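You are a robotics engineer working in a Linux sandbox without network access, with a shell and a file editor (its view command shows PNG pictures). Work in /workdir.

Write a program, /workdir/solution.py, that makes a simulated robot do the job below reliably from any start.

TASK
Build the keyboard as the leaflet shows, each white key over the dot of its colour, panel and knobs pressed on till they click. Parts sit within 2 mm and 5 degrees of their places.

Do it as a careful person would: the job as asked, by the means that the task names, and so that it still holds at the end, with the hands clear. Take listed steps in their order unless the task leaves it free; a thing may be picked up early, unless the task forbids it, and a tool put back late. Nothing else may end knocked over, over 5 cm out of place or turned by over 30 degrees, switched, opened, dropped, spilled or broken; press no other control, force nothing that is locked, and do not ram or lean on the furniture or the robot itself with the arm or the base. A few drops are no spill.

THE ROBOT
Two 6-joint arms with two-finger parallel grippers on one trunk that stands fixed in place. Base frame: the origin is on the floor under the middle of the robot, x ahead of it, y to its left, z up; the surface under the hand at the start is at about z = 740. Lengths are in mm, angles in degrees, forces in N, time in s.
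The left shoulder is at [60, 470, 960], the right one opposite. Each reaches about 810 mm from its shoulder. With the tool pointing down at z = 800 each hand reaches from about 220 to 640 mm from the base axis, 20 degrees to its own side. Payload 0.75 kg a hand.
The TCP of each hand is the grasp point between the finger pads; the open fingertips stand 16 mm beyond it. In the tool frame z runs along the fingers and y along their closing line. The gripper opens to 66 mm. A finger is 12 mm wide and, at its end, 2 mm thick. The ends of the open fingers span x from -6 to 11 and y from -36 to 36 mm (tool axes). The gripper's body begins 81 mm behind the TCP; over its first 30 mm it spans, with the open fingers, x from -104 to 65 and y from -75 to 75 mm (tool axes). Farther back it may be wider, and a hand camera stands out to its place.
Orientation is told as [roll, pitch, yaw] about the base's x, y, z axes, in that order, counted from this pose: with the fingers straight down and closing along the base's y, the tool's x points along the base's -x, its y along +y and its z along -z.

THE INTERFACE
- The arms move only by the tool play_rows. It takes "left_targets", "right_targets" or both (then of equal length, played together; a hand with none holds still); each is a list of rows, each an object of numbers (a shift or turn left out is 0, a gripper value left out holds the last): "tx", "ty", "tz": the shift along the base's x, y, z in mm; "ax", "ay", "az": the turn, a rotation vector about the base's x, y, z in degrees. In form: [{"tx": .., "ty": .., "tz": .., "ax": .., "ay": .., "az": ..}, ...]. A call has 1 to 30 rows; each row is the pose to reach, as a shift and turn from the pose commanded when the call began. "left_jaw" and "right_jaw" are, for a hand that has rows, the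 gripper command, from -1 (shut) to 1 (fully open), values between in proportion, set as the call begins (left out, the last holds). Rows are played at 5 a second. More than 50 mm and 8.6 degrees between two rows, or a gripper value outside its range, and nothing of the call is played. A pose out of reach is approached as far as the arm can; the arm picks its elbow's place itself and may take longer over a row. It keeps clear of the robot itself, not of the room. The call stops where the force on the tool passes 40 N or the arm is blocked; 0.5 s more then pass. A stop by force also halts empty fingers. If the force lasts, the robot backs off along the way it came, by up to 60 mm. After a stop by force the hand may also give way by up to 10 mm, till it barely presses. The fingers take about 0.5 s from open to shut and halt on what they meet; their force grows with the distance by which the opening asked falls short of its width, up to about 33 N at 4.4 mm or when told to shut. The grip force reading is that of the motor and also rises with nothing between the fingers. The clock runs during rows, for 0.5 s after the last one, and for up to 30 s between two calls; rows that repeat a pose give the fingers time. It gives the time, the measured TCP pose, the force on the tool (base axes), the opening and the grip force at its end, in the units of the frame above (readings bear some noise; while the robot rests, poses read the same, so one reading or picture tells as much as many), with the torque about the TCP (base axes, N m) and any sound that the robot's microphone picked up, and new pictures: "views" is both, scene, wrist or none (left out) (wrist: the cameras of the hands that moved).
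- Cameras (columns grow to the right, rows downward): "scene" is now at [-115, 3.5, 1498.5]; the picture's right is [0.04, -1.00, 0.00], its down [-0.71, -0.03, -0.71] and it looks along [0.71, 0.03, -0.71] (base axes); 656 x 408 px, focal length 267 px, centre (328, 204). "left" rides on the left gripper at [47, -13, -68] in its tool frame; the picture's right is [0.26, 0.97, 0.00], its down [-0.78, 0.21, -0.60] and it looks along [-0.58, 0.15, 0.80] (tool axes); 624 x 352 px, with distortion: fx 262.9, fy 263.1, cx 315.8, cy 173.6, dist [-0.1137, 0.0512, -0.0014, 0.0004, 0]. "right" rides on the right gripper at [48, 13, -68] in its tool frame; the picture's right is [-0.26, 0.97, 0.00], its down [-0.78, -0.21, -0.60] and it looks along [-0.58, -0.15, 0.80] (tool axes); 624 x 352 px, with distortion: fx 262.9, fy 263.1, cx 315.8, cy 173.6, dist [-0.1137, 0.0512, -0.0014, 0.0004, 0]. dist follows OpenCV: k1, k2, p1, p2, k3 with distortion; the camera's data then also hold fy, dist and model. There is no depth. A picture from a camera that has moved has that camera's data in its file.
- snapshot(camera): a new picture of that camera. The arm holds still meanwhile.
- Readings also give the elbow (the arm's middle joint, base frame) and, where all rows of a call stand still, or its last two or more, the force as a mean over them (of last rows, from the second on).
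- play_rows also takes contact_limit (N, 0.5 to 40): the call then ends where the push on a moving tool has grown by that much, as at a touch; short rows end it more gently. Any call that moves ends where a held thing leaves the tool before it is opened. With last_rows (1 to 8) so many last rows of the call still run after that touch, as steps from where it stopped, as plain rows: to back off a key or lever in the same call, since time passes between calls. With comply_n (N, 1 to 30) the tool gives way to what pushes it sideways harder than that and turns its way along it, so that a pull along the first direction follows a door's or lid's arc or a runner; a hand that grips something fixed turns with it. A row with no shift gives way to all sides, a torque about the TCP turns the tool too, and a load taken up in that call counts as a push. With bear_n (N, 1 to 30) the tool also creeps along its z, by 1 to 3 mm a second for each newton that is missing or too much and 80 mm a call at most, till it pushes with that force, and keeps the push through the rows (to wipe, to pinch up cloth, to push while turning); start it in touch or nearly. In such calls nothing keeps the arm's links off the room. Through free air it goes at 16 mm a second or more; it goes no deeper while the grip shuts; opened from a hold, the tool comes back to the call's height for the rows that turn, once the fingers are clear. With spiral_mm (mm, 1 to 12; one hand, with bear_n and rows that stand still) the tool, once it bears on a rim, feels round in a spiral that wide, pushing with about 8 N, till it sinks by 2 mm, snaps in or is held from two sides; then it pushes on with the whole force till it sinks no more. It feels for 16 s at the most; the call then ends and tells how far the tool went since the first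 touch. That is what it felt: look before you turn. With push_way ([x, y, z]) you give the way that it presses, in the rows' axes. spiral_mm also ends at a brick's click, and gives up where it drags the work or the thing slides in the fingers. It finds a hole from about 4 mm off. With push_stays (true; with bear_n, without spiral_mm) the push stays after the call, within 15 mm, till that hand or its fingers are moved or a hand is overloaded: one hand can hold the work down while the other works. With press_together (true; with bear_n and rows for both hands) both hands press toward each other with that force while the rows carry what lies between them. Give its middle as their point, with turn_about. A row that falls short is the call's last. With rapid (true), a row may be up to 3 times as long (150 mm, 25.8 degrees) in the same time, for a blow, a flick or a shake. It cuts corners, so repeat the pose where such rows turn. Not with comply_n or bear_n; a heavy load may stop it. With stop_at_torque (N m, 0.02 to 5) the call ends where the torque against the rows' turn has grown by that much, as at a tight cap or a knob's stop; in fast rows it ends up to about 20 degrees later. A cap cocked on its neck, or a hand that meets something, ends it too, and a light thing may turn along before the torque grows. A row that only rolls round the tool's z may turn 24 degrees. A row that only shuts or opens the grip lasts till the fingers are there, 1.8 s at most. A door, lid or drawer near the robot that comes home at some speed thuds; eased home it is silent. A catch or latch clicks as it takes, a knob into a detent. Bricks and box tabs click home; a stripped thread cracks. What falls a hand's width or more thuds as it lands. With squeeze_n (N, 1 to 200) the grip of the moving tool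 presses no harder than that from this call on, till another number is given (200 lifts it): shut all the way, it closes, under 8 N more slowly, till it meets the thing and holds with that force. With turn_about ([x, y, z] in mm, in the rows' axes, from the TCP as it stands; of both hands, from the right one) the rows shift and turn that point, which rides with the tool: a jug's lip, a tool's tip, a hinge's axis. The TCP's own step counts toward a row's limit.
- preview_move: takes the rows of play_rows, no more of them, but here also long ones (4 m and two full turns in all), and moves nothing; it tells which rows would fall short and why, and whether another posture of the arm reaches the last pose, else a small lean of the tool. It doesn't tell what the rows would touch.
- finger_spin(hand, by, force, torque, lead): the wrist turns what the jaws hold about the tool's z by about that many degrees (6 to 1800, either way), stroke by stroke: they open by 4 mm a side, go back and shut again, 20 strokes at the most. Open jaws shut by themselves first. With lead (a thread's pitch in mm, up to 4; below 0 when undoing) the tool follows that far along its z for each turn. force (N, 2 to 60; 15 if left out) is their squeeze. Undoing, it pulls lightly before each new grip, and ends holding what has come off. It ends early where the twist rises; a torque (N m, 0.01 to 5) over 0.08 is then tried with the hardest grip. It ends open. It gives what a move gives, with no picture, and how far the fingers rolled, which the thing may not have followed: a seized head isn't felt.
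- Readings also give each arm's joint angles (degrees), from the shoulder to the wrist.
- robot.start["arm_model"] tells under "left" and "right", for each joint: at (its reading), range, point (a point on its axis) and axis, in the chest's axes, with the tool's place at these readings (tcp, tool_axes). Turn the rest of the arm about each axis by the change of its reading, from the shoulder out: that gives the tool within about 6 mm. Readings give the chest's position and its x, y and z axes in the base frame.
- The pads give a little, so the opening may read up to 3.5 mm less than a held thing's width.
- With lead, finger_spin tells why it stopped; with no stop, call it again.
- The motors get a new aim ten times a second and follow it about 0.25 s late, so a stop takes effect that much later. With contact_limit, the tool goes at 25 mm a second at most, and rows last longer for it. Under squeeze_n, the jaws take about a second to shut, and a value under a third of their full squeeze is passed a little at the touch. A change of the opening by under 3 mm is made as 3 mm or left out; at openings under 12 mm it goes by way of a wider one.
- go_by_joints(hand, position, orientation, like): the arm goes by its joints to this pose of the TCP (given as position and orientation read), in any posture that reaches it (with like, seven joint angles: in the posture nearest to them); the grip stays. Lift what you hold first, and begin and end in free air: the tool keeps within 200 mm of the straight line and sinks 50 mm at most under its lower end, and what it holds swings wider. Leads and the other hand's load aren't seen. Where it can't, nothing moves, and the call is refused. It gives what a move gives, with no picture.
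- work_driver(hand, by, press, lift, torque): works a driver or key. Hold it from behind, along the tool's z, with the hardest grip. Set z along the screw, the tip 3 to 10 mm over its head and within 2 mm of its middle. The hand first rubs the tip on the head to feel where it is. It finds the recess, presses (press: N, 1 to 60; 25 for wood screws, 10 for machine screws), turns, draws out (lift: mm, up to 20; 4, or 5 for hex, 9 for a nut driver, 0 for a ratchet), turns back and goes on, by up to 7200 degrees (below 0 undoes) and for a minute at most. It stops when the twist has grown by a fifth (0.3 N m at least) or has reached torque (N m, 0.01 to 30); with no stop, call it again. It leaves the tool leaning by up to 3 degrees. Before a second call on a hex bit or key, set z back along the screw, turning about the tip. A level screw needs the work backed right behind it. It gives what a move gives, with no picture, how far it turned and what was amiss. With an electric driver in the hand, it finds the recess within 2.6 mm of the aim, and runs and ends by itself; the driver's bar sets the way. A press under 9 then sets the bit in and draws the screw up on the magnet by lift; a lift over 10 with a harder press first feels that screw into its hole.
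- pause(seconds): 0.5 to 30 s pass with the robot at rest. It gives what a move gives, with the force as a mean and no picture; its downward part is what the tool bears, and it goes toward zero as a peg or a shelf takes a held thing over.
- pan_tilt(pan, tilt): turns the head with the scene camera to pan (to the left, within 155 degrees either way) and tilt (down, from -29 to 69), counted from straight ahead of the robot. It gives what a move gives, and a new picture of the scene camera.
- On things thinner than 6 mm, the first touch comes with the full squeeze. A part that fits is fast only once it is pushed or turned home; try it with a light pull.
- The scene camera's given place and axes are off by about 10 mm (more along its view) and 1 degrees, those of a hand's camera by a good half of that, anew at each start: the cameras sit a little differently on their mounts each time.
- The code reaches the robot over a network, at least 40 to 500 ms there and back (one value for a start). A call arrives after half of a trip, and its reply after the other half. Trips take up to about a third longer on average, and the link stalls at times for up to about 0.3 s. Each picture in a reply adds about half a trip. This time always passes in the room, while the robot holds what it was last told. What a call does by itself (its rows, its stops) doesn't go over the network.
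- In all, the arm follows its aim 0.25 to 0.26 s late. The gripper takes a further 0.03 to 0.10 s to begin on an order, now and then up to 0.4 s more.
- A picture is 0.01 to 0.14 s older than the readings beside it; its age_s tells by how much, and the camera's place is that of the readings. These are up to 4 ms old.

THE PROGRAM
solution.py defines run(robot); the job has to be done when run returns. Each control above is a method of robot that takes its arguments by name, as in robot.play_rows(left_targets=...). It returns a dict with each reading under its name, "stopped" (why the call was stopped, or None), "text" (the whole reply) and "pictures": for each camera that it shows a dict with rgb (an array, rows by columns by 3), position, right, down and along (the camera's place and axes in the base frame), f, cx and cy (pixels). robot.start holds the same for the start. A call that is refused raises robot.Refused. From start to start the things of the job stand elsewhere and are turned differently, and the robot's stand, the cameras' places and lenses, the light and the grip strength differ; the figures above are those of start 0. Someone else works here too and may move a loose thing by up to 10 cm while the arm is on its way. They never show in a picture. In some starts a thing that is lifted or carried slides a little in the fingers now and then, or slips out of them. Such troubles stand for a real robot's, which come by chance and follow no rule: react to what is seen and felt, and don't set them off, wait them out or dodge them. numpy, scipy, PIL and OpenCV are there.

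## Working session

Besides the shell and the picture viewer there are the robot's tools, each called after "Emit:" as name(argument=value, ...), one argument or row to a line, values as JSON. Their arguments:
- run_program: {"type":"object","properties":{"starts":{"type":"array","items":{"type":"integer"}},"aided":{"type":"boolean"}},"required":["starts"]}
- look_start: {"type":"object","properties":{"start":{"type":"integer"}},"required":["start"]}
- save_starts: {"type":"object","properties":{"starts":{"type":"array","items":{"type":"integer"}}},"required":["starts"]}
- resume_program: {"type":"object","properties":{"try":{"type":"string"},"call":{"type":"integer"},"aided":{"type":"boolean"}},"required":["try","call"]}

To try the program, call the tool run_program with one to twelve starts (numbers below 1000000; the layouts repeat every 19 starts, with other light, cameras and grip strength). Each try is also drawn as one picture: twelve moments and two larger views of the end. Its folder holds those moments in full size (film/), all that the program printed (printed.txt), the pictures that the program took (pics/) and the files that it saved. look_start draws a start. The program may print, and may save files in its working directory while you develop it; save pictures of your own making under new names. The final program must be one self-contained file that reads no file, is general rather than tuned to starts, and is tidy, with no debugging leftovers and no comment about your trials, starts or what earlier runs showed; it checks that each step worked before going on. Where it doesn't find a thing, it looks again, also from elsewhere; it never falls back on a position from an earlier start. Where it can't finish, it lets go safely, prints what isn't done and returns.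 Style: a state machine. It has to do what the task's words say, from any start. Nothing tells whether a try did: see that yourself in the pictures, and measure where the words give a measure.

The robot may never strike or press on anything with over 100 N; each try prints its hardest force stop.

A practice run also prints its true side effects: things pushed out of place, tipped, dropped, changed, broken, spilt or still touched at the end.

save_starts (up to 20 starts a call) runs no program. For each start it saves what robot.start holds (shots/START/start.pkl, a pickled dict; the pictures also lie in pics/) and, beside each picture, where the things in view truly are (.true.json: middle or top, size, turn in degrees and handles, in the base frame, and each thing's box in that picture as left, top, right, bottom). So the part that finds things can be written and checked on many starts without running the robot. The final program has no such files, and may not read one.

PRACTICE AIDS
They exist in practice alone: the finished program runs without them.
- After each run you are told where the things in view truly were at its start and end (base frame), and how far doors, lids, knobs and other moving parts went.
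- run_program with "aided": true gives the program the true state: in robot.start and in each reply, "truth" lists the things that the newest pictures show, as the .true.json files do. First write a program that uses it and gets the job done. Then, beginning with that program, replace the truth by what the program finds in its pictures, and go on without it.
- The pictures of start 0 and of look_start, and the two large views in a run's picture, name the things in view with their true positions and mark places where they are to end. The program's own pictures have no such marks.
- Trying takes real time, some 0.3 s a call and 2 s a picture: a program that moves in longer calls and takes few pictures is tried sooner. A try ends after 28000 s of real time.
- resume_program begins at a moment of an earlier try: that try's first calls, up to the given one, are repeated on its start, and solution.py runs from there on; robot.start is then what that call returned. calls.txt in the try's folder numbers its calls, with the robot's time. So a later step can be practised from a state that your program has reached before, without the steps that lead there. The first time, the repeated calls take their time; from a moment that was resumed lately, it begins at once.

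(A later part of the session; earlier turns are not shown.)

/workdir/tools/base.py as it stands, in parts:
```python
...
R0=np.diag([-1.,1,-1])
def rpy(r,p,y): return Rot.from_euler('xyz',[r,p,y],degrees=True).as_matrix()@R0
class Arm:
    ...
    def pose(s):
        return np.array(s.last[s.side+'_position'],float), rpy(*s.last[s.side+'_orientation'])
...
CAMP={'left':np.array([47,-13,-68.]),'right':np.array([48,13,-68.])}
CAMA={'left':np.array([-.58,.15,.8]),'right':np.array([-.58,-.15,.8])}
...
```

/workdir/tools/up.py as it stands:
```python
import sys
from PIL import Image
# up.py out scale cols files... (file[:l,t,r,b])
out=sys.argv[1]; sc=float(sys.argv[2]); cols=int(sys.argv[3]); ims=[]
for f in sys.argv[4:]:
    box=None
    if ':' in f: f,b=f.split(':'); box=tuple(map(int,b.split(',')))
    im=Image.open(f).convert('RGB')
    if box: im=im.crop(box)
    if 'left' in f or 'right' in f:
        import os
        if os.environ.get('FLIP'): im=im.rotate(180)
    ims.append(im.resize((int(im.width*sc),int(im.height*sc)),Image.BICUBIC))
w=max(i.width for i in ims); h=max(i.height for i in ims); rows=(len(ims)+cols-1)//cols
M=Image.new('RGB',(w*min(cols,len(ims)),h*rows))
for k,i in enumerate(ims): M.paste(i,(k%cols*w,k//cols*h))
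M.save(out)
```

View /workdir/v/a.png

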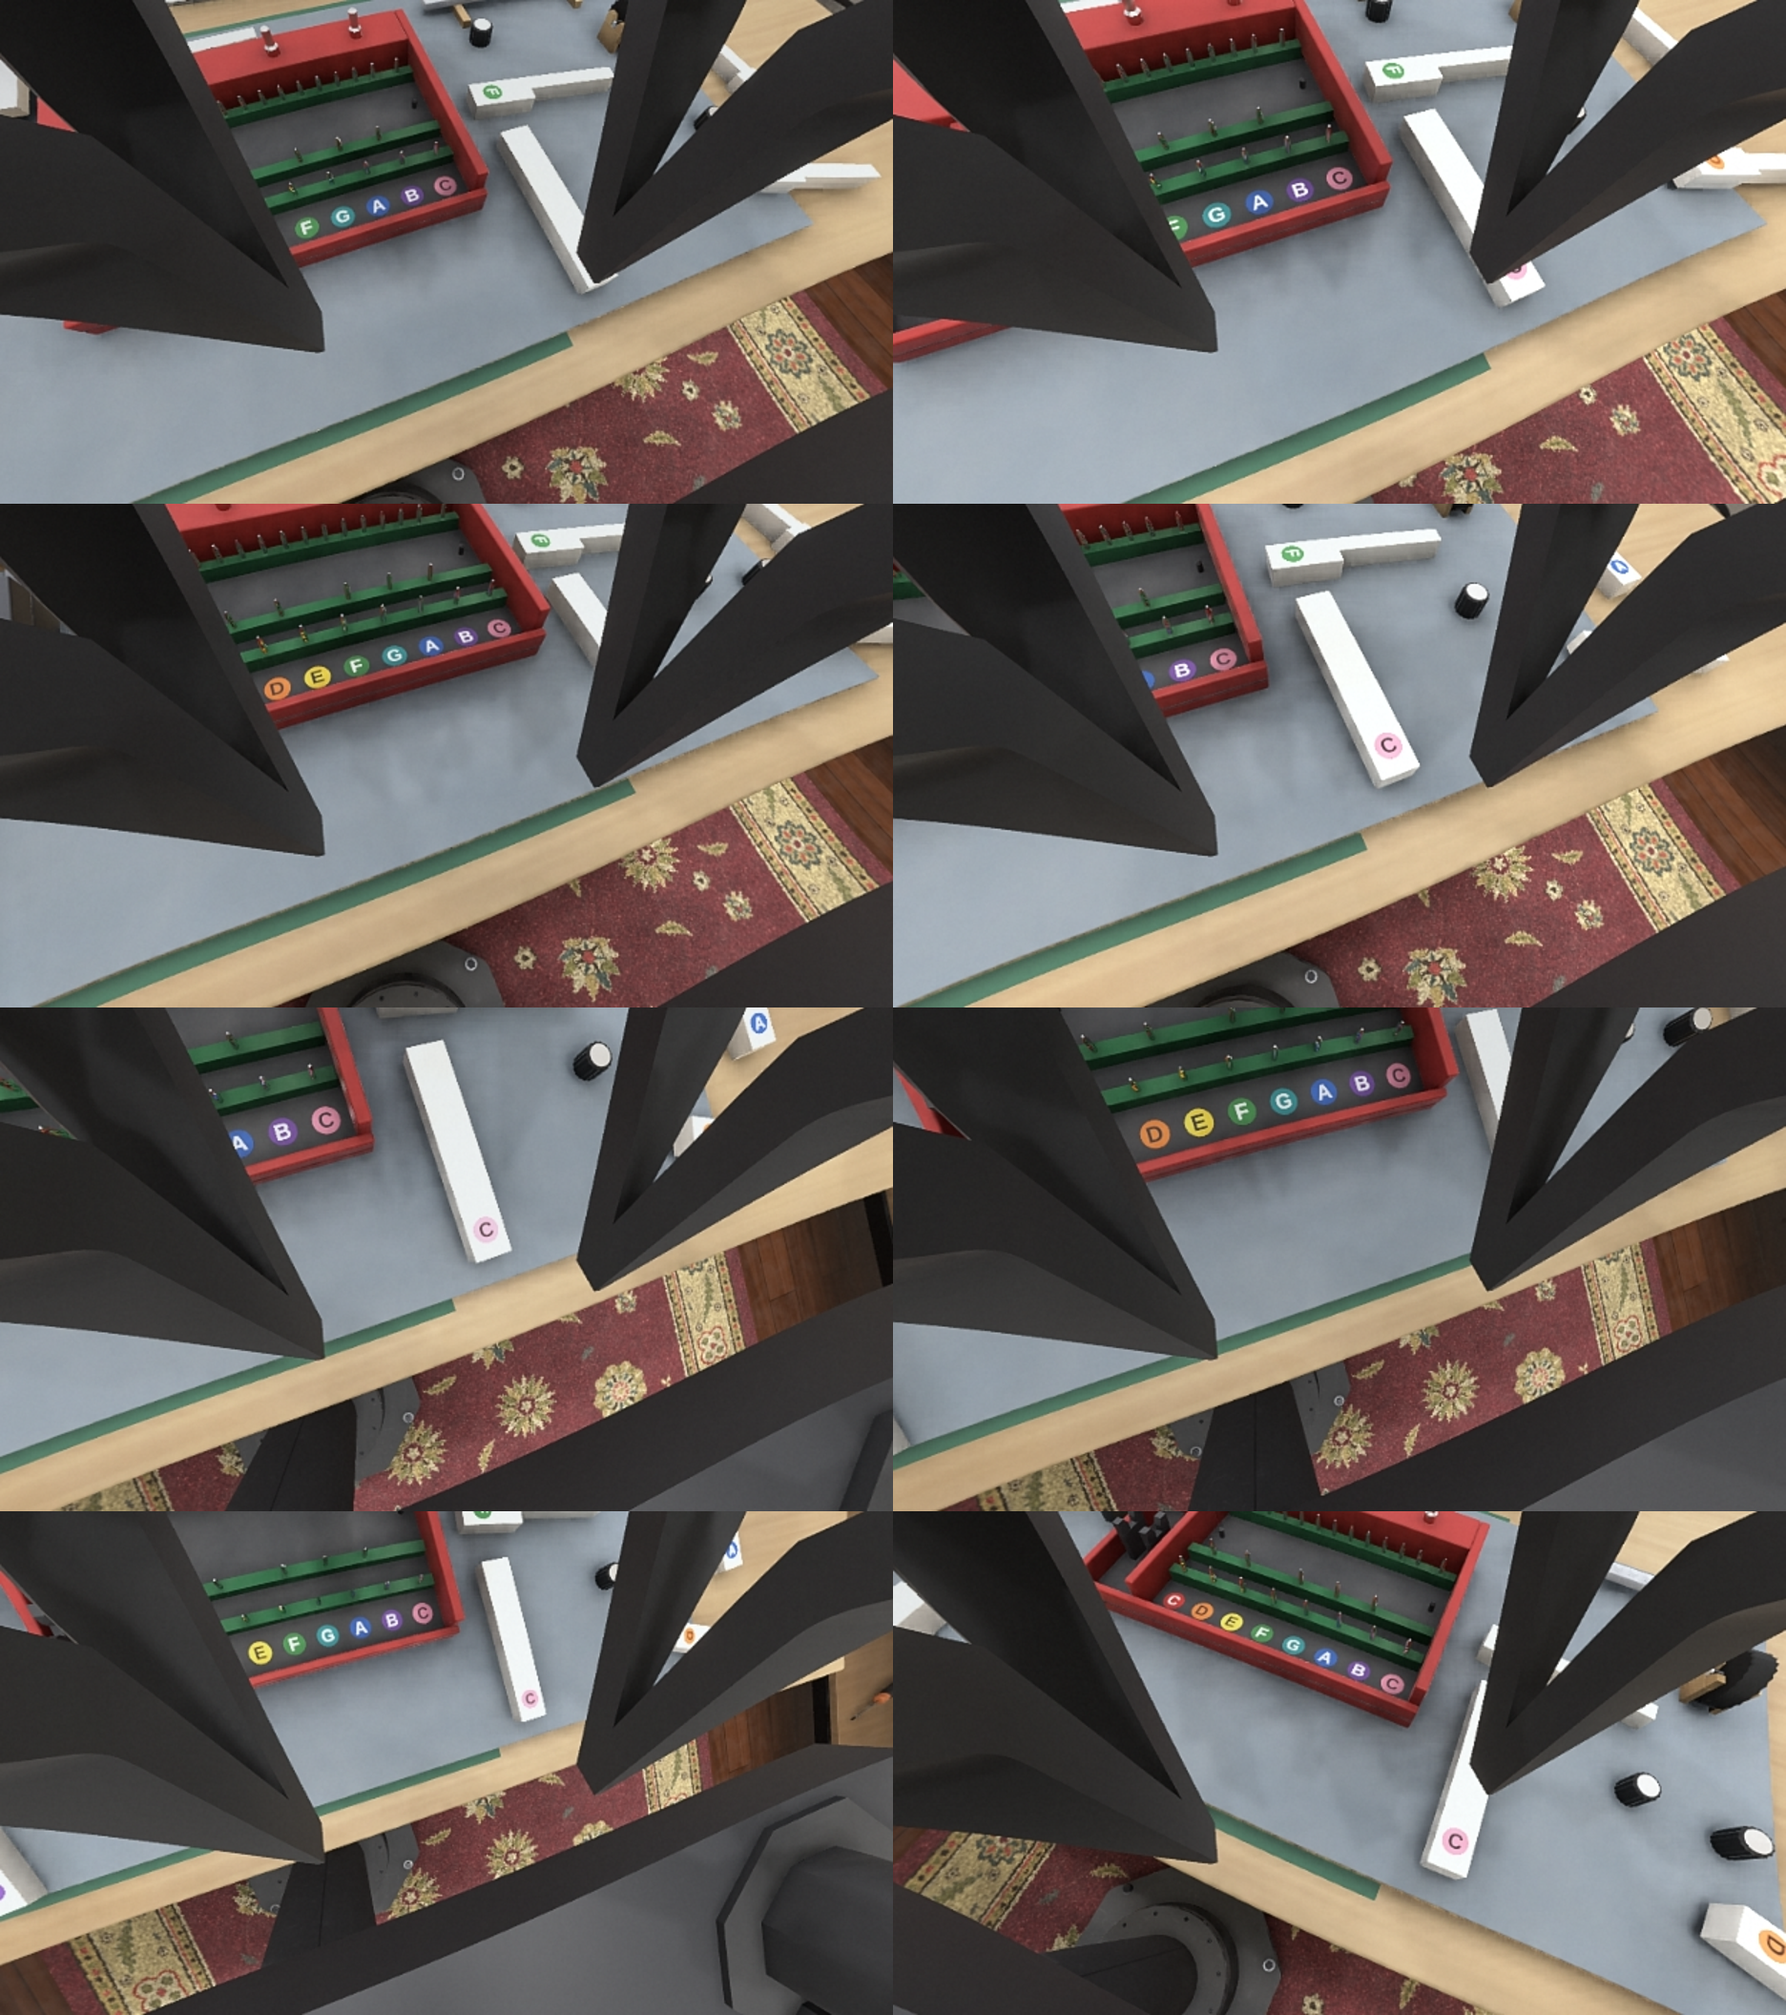

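View /workdir/v/c.png

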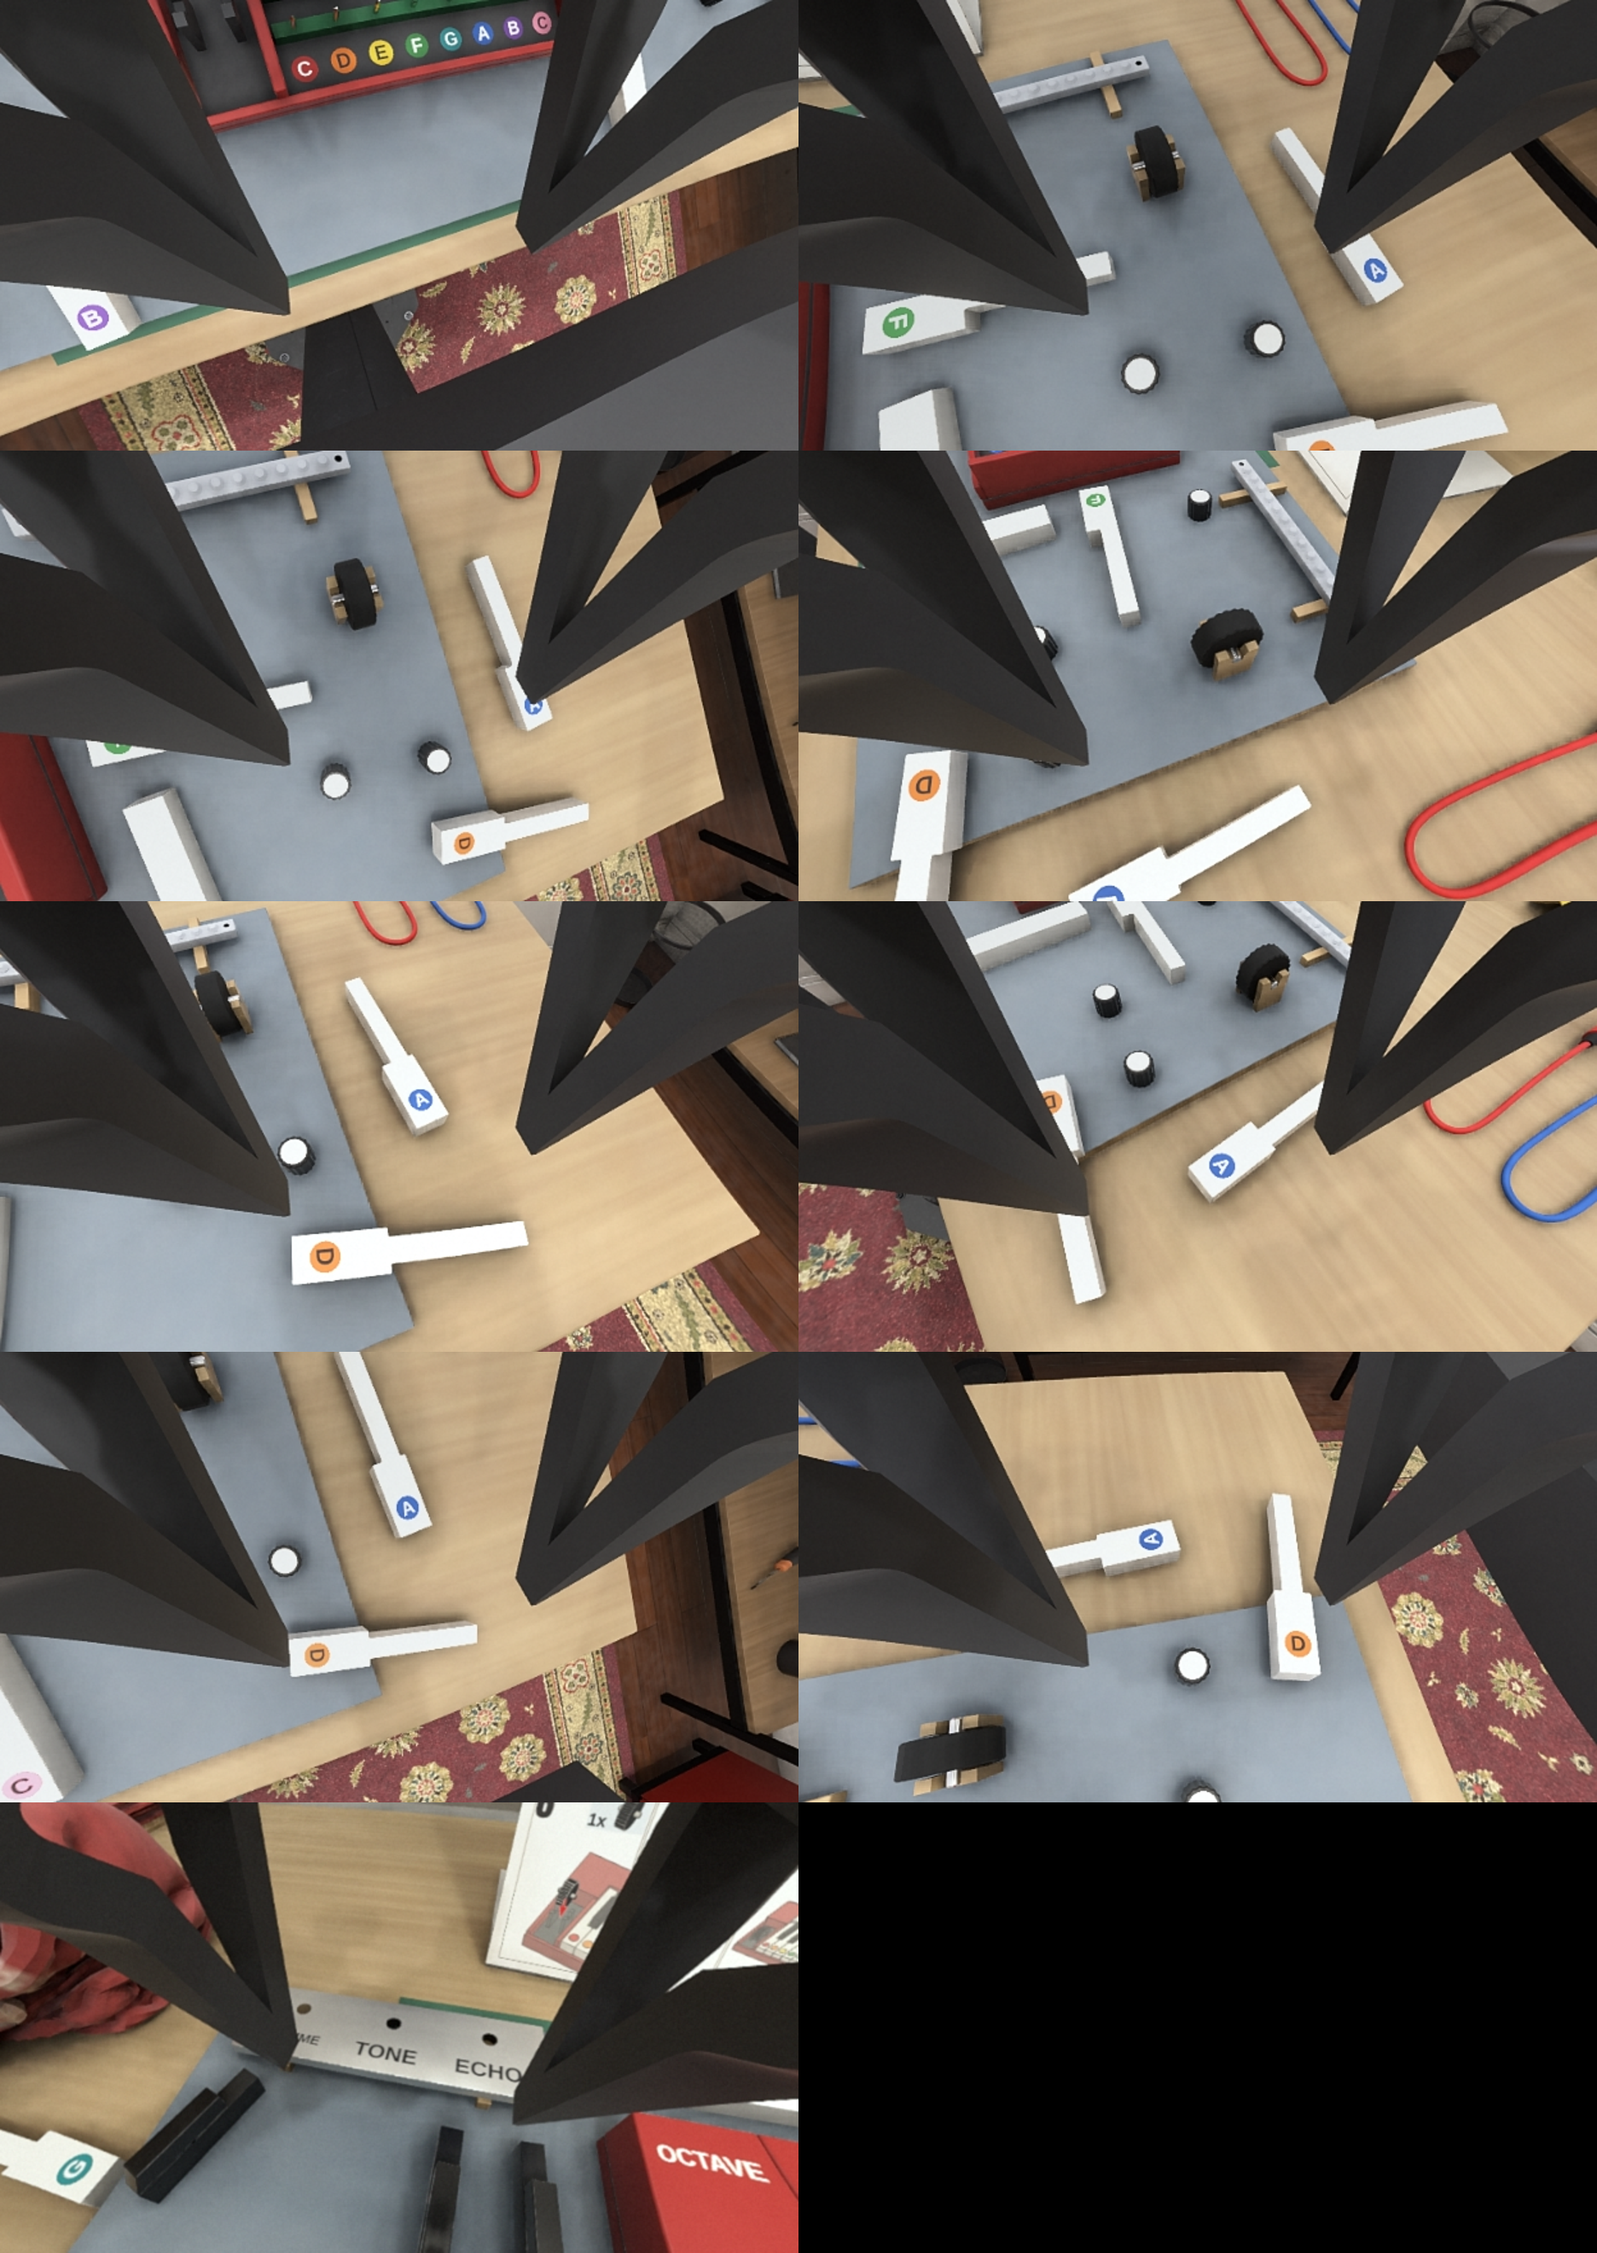

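```bash
cd /workdir; cat >> tools/base.py <<'E'
def rx(a): c,s=np.cos(a),np.sin(a); return np.array([[1,0,0],[0,c,-s],[0,s,c]])
def ry(a): c,s=np.cos(a),np.sin(a); return np.array([[c,0,s],[0,1,0],[-s,0,c]])
def rz(a): c,s=np.cos(a),np.sin(a); return np.array([[c,-s,0],[s,c,0],[0,0,1]])
SG={'left':-1,'right':1}
def six(q): return np.array([q[0],q[1],q[3],q[4],q[5],q[6]],float)
def fk(side,q):
    g=SG[side]; a=np.radians(q)
    R=rz(g*a[0])@ry(a[1]); p=np.array([60,-470*g,960.])+R@[60,0,300]
    R=R@ry(a[2]); p=p+R@[0,0,300]
    R=R@rz(g*a[3])@ry(a[4])@rz(g*a[5])
    return p+R@[0,0,199.7],R
def ik(side,p,R):
    g=SG[side]; w=np.array(p)-R[:,2]*199.7-[60,-470*g,960]
    q1=np.arctan2(w[1],w[0]); d=np.linalg.norm(w); l1=np.hypot(60,300); b=np.arctan2(60,300)
    if d>l1+300: return None
    e=np.arccos(np.clip((d*d-l1*l1-9e4)/(2*l1*300),-1,1))
    s=np.arctan2(np.hypot(w[0],w[1]),w[2])-np.arctan2(300*np.sin(e),l1+300*np.cos(e))
    q2=s-b; q3=e+b
    M=(rz(q1)@ry(q2+q3)).T@R
    q5=np.arccos(np.clip(M[2,2],-1,1)); q4=np.arctan2(M[1,2],M[0,2]); q6=np.arctan2(M[2,1],-M[2,0])
    return np.degrees([g*q1,q2,q3,g*q4,q5,g*q6])
def reach(side,p,R):
    q=ik(side,p,R)
    return q is not None and q[2]>25 and q[1]<68 and abs(q[5])<172 and 8<q[4]<122 and abs(q[3])<170
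def ori(yaw,lean,roll=0):
    """yaw of the hand about z; lean about the closing axis: + puts the hand camera on top"""
    return rz(np.radians(yaw))@ry(np.radians(lean))@rx(np.radians(roll))@R0
def lookpose(side,target,dist,R):
    a=R@CAMA[side]; a/=np.linalg.norm(a)
    return np.array(target)-a*dist-R@CAMP[side]
def gojoint(arm,p,R,**kw):
    q0=ik(arm.side,arm.cp,arm.cR); q1=ik(arm.side,p,R)
    n=1
    while True:
        P=[]
        for k in range(n+1):
            t=k/n; _,Rk=fk(arm.side,q0+(q1-q0)*t); pk,_=fk(arm.side,q0+(q1-q0)*t)
            pk[2]=max(pk[2],arm.cp[2]+(p[2]-arm.cp[2])*t) if reach(arm.side,[pk[0],pk[1],max(pk[2],arm.cp[2]+(p[2]-arm.cp[2])*t)],Rk) else pk[2]
            P.append((pk,Rk))
        if all(np.linalg.norm(a[0]-b[0])<42 and Rot.from_matrix(a[1]@b[1].T).magnitude()<np.radians(8) for a,b in zip(P,P[1:])): break
        n+=1
    P=P[1:]+[P[-1]]*2
    while P:
        c,P=P[:20],P[20:]
        rows=[dict(zip(('tx','ty','tz','ax','ay','az'),map(float,np.r_[a-arm.cp,Rot.from_matrix(b@arm.cR.T).as_rotvec(degrees=True)]))) for a,b in c]
        k2=dict(kw)
        if P: k2.pop('views',None)
        arm.last=arm.r.play_rows(**{arm.side+'_targets':rows},**k2)
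        arm.cp,arm.cR=c[-1]
        if arm.last['stopped'] or 'out of reach' in arm.last['text']:
            print('STOP',arm.last['text']); arm.cp,arm.cR=arm.pose()
    return arm.last
E
python3 - <<'E'
import sys; sys.path.insert(0,'tools')
from base import *
L=pickle.load(open('runs/004_start0/log.pkl','rb'))
for r in L[::6]:
    for s in SG:
        p,R=fk(s,six(r[s+'_joint angles'])); R2=rpy(*r[s+'_orientation'])
        print(s,np.round(p-r[s+'_position'],1),np.round(Rot.from_matrix(R@R2.T).as_rotvec(degrees=True),2),np.round(ik(s,r[s+'_position'],R2)-six(r[s+'_joint angles']),1))
print(L[0]['pictures']['right'].keys())
for r in L[::6]:
    for s,c in r['pictures'].items():
        R=rpy(*r[s+'_orientation']); print(s,np.round(R.T@(c['position']-r[s+'_position']),2),np.round(R.T@np.c_[c['right'],c['down'],c['along']],4).T.tolist())
E
```

```text
left [ 0.3 -0.3  0.3] [ 0.03  0.05 -0.06] [-0.1 -0.1  0.1  0.  -0.1 -0. ]
right [ 0.3 -0.3 -0.5] [-0.03  0.08 -0.04] [ 0.  -0.6  1.1 -0.1 -0.6  0.2]
left [ 0.5 -0.4  0.2] [ 0.01  0.08 -0.04] [-0.1 -0.1  0.2 -0.  -0.1 -0. ]
right [ 0.6  0.  -0.1] [-0.04  0.05 -0.01] [ 0.1 -0.1  0.2  0.  -0.1  0. ]
left [ 0.3 -0.5  0.3] [-0.04 -0.02 -0.03] [-0.1 -0.   0.1 -0.  -0.  -0. ]
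right [ 0.1  0.4 -0.4] [0.04 0.07 0.07] [-0.  -0.1  0.1 -0.  -0.1  0.1]
left [ 0.3 -0.1  0.1] [0.04 0.09 0.07] [-0.  -0.1  0.1  0.  -0.1 -0.1]
right [ 0.1  0.1 -0.2] [-0.06  0.05  0.03] [-0.  -0.1  0.1 -0.  -0.1  0.1]
left [ 0.8 -0.1 -0.1] [ 0.02  0.09 -0.03] [ 0.  -0.2  0.2 -0.  -0.1  0.1]
right [0.7 0.1 0.1] [-0.06 -0.07  0.14] [-0.  -0.1  0.1  0.1  0.   0. ]
left [ 0.2  0.2 -0.8] [ 0.05  0.09 -0.03] [ 0.  -1.   1.8 -0.  -0.9 -0. ]
right [0.3 0.1 0. ] [ 0.05 -0.02 -0.01] [ 0. -0.  0. -0.  0.  0.]
left [ 0.2 -0.1 -0.4] [ 0.11 -0.03  0.  ] [-0.  -0.1  0.1  0.3  0.  -0.3]
right [ 0.3 -0.1  0.2] [ 0.02 -0.01  0.01] [ 0.  -0.   0.1 -0.  -0.   0.1]
dict_keys(['position', 'right', 'down', 'along', 'f', 'cx', 'cy', 'fy', 'dist', 'model', 'age_s', 'rgb'])
right [ 46.6   12.05 -67.26] [[-0.2549, 0.967, -0.001], [-0.7771, -0.2055, -0.5949], [-0.5755, -0.1508, 0.8038]]
right [ 46.31  12.4  -68.  ] [[-0.2536, 0.9673, -0.0002], [-0.7775, -0.2039, -0.595], [-0.5756, -0.1508, 0.8037]]
right [ 46.62  12.21 -68.74] [[-0.2537, 0.9673, 0.0011], [-0.7771, -0.2031, -0.5958], [-0.5761, -0.1519, 0.8031]]
right [ 46.38  12.26 -67.68] [[-0.2542, 0.9671, -0.0013], [-0.7767, -0.205, -0.5957], [-0.5764, -0.1503, 0.8032]]
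right [ 47.83  11.18 -67.92] [[-0.2532, 0.9674, -0.0009], [-0.7755, -0.2034, -0.5978], [-0.5785, -0.1507, 0.8016]]
left [ 45.94 -13.31 -68.8 ] [[0.2572, 0.9664, -0.0015], [-0.7765, 0.2058, -0.5956], [-0.5752, 0.1544, 0.8033]]
left [ 46.51 -11.6  -68.35] [[0.258, 0.9661, -0.0007], [-0.7765, 0.2069, -0.5951], [-0.5748, 0.1541, 0.8036]]
```

```bash
cd /workdir; cat tools/base.py > solution.py; cat >> solution.py <<'E'
def run(robot):
    L=Arm(robot,'left'); Rr=Arm(robot,'right')
    log=[]
    print(robot.preview_move(right_targets=[{'tx':10}]))
    def lk(a,t,d,R,zmin=835):
        p=lookpose(a.side,t,d,R)
        if not reach(a.side,p,R) or p[2]<zmin: print('skip',t,d,p,ik(a.side,p,R)); return
        r=gojoint(a,p,R,views='wrist'); r=dict(r); r['cmd']=(p,R); r['side']=a.side; log.append(r); print(len(log),np.round(r[a.side+'_position']-p,1),r[a.side+'_orientation'],r[a.side+'_joint angles'],r['stopped'])
    gojoint(L,np.array([350,250,950.]),rpy(0,0,0))
    for t,d,o in [([396,237,756],150,(0,-15)),([370,237,756],110,(0,-20)),([430,237,756],110,(0,-20)),([396,237,756],150,(-60,0)),([396,237,756],150,(180,30)),([430,237,756],110,(180,30)),([360,237,756],110,(180,30))]:
        lk(L,t,d,ori(o[0],-o[1] if o[0]==0 else o[1]),785)
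    gojoint(L,np.array([350,350,1000.]),ori(180,30))
    gojoint(Rr,np.array([400,-350,950.]),rpy(0,0,0))
    c=np.array([520,-160,760])
    for t,d,o in [((0,0,0),220,(0,0)),((-30,0,0),180,(0,10)),((20,-50,0),180,(0,0)),((-20,50,0),180,(0,-10)),((0,0,0),200,(45,0)),((0,0,0),200,(90,0)),((0,0,0),220,(135,20)),((0,0,0),220,(180,30)),((-20,0,0),180,(180,30)),
        ((20,-60,0),180,(180,40)),((-40,-60,0),180,(180,40)),((20,40,0),180,(180,40)),((-40,40,0),180,(180,40)),((-40,100,0),170,(190,40)),((40,0,20),160,(180,45)),((0,0,0),260,(200,45)),((0,0,0),200,(230,35)),((-20,0,0),200,(270,20)),((-20,90,0),170,(270,35)),((-20,0,0),180,(180,10))]:
        lk(Rr,c+t,d,ori(*o))
    for t,d,o in [([394,-552,751],150,(180,30)),([394,-552,751],150,(90,0)),([394,-552,751],150,(-90,0))]:
        lk(Rr,t,d,ori(*o),800)
    pickle.dump(log,open('log.pkl','wb'))
E
python3 - <<'E'
import sys; sys.path.insert(0,'tools')
from base import *
for o in [(0,0),(0,20),(180,30),(90,0),(135,20),(230,35),(270,20)]:
    R=ori(*o); print(o,np.round(R[:,2],2),np.round(R@CAMA['right'],2),np.round(ik('right',[450,-160,850],R)),np.round(ik('left',[400,237,850],R)))
E
```

```text
(0, 0) [ 0.  0. -1.] [ 0.58 -0.15 -0.8 ] [38. 36. 78.  0. 66. 38.] [ 34.  21. 103.  -0.  56.  34.]
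(0, 20) [-0.34  0.   -0.94] [ 0.27 -0.15 -0.95] [34. 48. 57. 11. 92. 33.] [30. 32. 88. 10. 78. 26.]
(180, 30) [ 0.5  -0.   -0.87] [-0.1   0.15 -0.98] [  47.   26.  101.  -37.   37. -106.] [ 44.  13. 123. -45.  29. -98.]
(90, 0) [ 0.  0. -1.] [ 0.15  0.58 -0.8 ] [ 38.  36.  78.   0.  66. -52.] [ 34.  21. 103.  -0.  56. 124.]
(135, 20) [ 0.24 -0.24 -0.94] [-0.09  0.3  -0.95] [ 46.  36.  80. -22.  66. -79.] [ 32.  13. 120.   9.  28. 160.]
(230, 35) [ 0.37  0.44 -0.82] [-0.13  0.08 -0.99] [ 35.  22. 111.  33.  16. 136.] [ 50.  26. 103. -39.  64. -58.]
(270, 20) [ 0.    0.34 -0.94] [-0.15 -0.27 -0.95] [ 32.  30.  91.  22.  51. 109.] [ 42.  29.  92. -16.  73. -42.]
```

Emit:
run_program(
  starts=[13],
)

```text
start 13: the program ran to its end; ended at 97 s after 36 calls; force stops 0; side effects: none; picture: runs/005_start13/film.png
truly, at the start (base frame, mm): red dot piano key middle [405.0, 120.0, 757.0], turned -93.0 degrees; black piano key middle [340.0, -19.0, 762.0], turned 2.0 degrees; orange dot piano key middle [405.0, -385.0, 757.0], turned -90.0 degrees; black piano key middle [537.0, 48.0, 762.0], turned -92.0 degrees; yellow dot piano key middle [363.0, -164.0, 757.0], turned -22.0 degrees; green dot piano key middle [493.0, -498.0, 757.0], turned 179.0 degrees; black piano key middle [537.0, 91.0, 762.0], turned -91.0 degrees; teal dot piano key middle [396.0, 237.0, 748.0], turned 96.0 degrees; black piano key middle [429.0, 304.0, 753.0], turned 83.0 degrees; blue dot piano key middle [405.0, -440.0, 757.0], turned -90.0 degrees; black piano key middle [506.0, 228.0, 760.0], turned 26.0 degrees; purple dot piano key middle [405.0, 65.0, 757.0], turned -87.0 degrees; pink dot piano key middle [394.0, -552.0, 751.0], turned -89.0 degrees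; contact strip middle [630.0, -410.0, 761.0], turned -90.0 degrees; modulation wheel middle [544.0, -480.0, 771.0], turned -90.0 degrees; control panel middle [627.0, 90.0, 761.0], turned -90.0 degrees
truly, at the end (base frame, mm): red dot piano key middle [405.0, 120.0, 757.0], turned -93.0 degrees; black piano key middle [340.0, -19.0, 762.0], turned 2.0 degrees; orange dot piano key middle [405.0, -385.0, 757.0], turned -90.0 degrees; black piano key middle [537.0, 48.0, 762.0], turned -92.0 degrees; yellow dot piano key middle [363.0, -164.0, 757.0], turned -22.0 degrees; green dot piano key middle [493.0, -498.0, 757.0], turned 179.0 degrees; black piano key middle [537.0, 91.0, 762.0], turned -91.0 degrees; teal dot piano key middle [396.0, 237.0, 748.0], turned 96.0 degrees; black piano key middle [429.0, 304.0, 753.0], turned 83.0 degrees; blue dot piano key middle [405.0, -440.0, 757.0], turned -90.0 degrees; black piano key middle [506.0, 228.0, 760.0], turned 26.0 degrees; purple dot piano key middle [405.0, 65.0, 757.0], turned -87.0 degrees; pink dot piano key middle [394.0, -552.0, 751.0], turned -89.0 degrees; contact strip middle [630.0, -410.0, 761.0], turned -90.0 degrees; modulation wheel middle [544.0, -480.0, 771.0], turned -90.0 degrees; control panel middle [627.0, 90.0, 761.0], turned -90.0 degrees
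.3, 46.8, -28.8] None
3 [-3.3  4.7 -2.1] [-3.0, 27.5, 179.6] [42.5, 17.7, 0.0, 122.9, -47.0, 28.4, -97.3] None
skip [430, 237, 756] 110 [434.55542073 240.50908249 781.78001781] [ 39.87562896  26.51160429 118.88982416 -61.24660141  21.4473742
 -84.63497269]
skip [360, 237, 756] 110 [364.55542073 240.50908249 781.78001781] [ 48.26710466  21.12499488 130.31273513 -71.9308022   23.1091726
 -65.3769487 ]
4 [-3.9 -4.4 -1.6] [-0.6, 0.1, -0.2] [41.0, 34.5, 0.0, 76.4, -0.4, 69.5, 41.3] None
5 [-3.7 -1.1 -1.5] [-0.5, 9.5, 0.2] [37.9, 42.3, 0.0, 67.4, 5.5, 78.2, 36.1] None
6 [ -4.3  -0.7 -17.8] [-1.3, 1.3, 0.0] [33.2, 40.0, 0.0, 76.5, -0.4, 65.4, 33.3] None
skip [ 500 -110  760] 180 [431.18922258 -95.98513774 825.11971408] [48.02139569 38.83208857 77.75939237 -8.8545491  56.99685532 52.43502051]
7 [ -3.1  -3.6 -16.1] [0.7, 1.5, 44.6] [34.1, 34.6, 0.0, 82.7, 0.4, 64.4, -10.7] None
8 [-3.8 -0.3 -1.1] [1.1, -0.4, 89.9] [28.5, 36.6, 0.0, 75.8, 0.9, 68.4, -61.8] None
9 [-2.8 -3.1 -2.5] [1.2, 18.6, 135.1] [36.3, 40.4, 0.0, 64.0, -19.3, 74.8, -93.7] None
10 [ -1.9  -3.3 -19.7] [1.7, 27.1, -179.8] [37.4, 32.3, 0.0, 83.4, -24.7, 45.9, -127.9] None
11 [-1.2 -3.3 -9. ] [1.2, 28.0, -179.7] [39.8, 32.1, 0.0, 90.3, -29.4, 39.9, -120.3] None
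12 [ -4.1  -1.8 -17.9] [2.1, 36.8, -178.8] [34.3, 29.1, 0.0, 101.9, -51.4, 27.3, -104.1] None
13 [ -0.4  -2.1 -13.8] [1.8, 37.2, -179.0] [39.1, 22.3, 0.0, 113.6, -60.3, 27.3, -90.3] None
14 [-2.6 -4.1 -4.8] [0.9, 38.4, -179.7] [43.9, 36.8, 0.0, 85.0, -45.4, 38.1, -104.6] None
15 [ -3.3  -3.3 -17.9] [2.4, 37.3, -178.8] [49.4, 32.3, 0.0, 96.1, -50.9, 38.2, -93.5] None
16 [-2.  -5.5 -4.2] [1.5, 38.4, -169.8] [52.0, 36.6, 0.0, 87.6, -47.5, 36.0, -103.2] None
17 [ -3.7  -1.  -18.8] [2.5, 41.9, -178.4] [40.7, 36.5, 0.0, 90.9, -57.2, 32.8, -95.7] None
18 [ -0.3   0.1 -13.2] [1.4, 42.0, -159.3] [36.5, 16.6, 0.0, 106.5, -36.9, 20.0, -132.9] None
19 [-3.8 -1.6 -3.1] [0.3, 33.1, -129.7] [28.4, 29.1, 0.0, 91.8, 23.6, 29.9, 140.6] None
20 [-1.8 -3.3 -3.3] [-0.7, 18.5, -90.9] [31.2, 42.3, 0.0, 64.3, 17.7, 65.0, 115.6] None
21 [-0.2 -0.6 -0.9] [-0.3, 33.2, -90.2] [32.8, 47.0, 0.0, 64.5, 34.7, 54.5, 105.8] None
22 [ -5.4  -4.8 -18.5] [1.5, 6.8, 179.6] [33.2, 46.4, 0.0, 62.8, -5.6, 65.9, -144.3] None
23 [-2.1  3.1 -4.4] [-0.4, 27.7, -179.8] [-20.1, 9.7, 0.0, 139.5, 64.7, 10.8, 97.5] None
24 [-4.4  1.3  1.2] [0.9, -1.2, 89.6] [-21.0, 17.5, 0.0, 120.9, 1.1, 42.8, -111.4] None
25 [-4.1 -0.3 -1.2] [-0.7, -0.6, -90.2] [-6.9, 17.6, 0.0, 121.3, -1.0, 41.7, 84.1] None
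```

```bash
cd /workdir; P=runs/005_start13; head -c 1500 $P/printed.txt; python3 - <<'E'
import pickle,cv2
L=pickle.load(open('/workdir/runs/005_start13/log.pkl','rb'))
for i,r in enumerate(L):
    cv2.imwrite(f'/workdir/v/r5_{i:02d}.png',r['pictures'][r['side']]['rgb'][...,::-1])
E
python3 tools/up.py v/a.png 1.4 2 v/r5_0[0-2].png v/r5_2[2-4].png; python3 tools/up.py v/b.png 1.4 2 v/r5_09.png v/r5_1[1-7].png
```

```text
{'stopped': None, 'text': 'every row is in reach', 'every row is in reach': '', 'pictures': {}}
1 [-5.   3.7  9.4] [-0.6, 14.9, 0.0] [33.6, 27.1, 0.0, 100.0, 9.5, 65.4, 28.7] None
skip [370, 237, 756] 110 [361.03713324 233.49091751 780.5973209 ] [32.63381247 34.52362904 98.55726021 11.79731722 64.43934053 25.88760031]
skip [430, 237, 756] 110 [421.03713324 233.49091751 780.5973209 ] [28.84898386 42.1353946  83.30610687  9.96471331 72.49218098 24.34268699]
2 [-5.2  1.5  0.1] [-2.4, 1.1, -59.9] [32.7, 20.3, 0.0, 115.0, 2.3, 46.8, -28.8] None
3 [-3.3  4.7 -2.1] [-3.0, 27.5, 179.6] [42.5, 17.7, 0.0, 122.9, -47.0, 28.4, -97.3] None
skip [430, 237, 756] 110 [434.55542073 240.50908249 781.78001781] [ 39.87562896  26.51160429 118.88982416 -61.24660141  21.4473742
 -84.63497269]
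skip [360, 237, 756] 110 [364.55542073 240.50908249 781.78001781] [ 48.26710466  21.12499488 130.31273513 -71.9308022   23.1091726
 -65.3769487 ]
4 [-3.9 -4.4 -1.6] [-0.6, 0.1, -0.2] [41.0, 34.5, 0.0, 76.4, -0.4, 69.5, 41.3] None
5 [-3.7 -1.1 -1.5] [-0.5, 9.5, 0.2] [37.9, 42.3, 0.0, 67.4, 5.5, 78.2, 36.1] None
6 [ -4.3  -0.7 -17.8] [-1.3, 1.3, 0.0] [33.2, 40.0, 0.0, 76.5, -0.4, 65.4, 33.3] None
skip [ 500 -110  760] 180 [431.18922258 -95.98513774 825.11971408] [48.02139569 38.83208857 77.75939237 -8.8545491  56.99685532 52.43502051]
7 [ -3.1  -3.6 -16.1] [0.7, 1.5, 44.6] [34.1, 34.6, 0.0, 82.7, 0.4, 64.4, -10.7] None
8 [-3.8 -0.3 -1.1] [1.1, -0.4, 89.9] [28.5, 36.6, 0.0, 75.8, 0.9, 68.4, -61.8] None
9 [-2.8 -3
```

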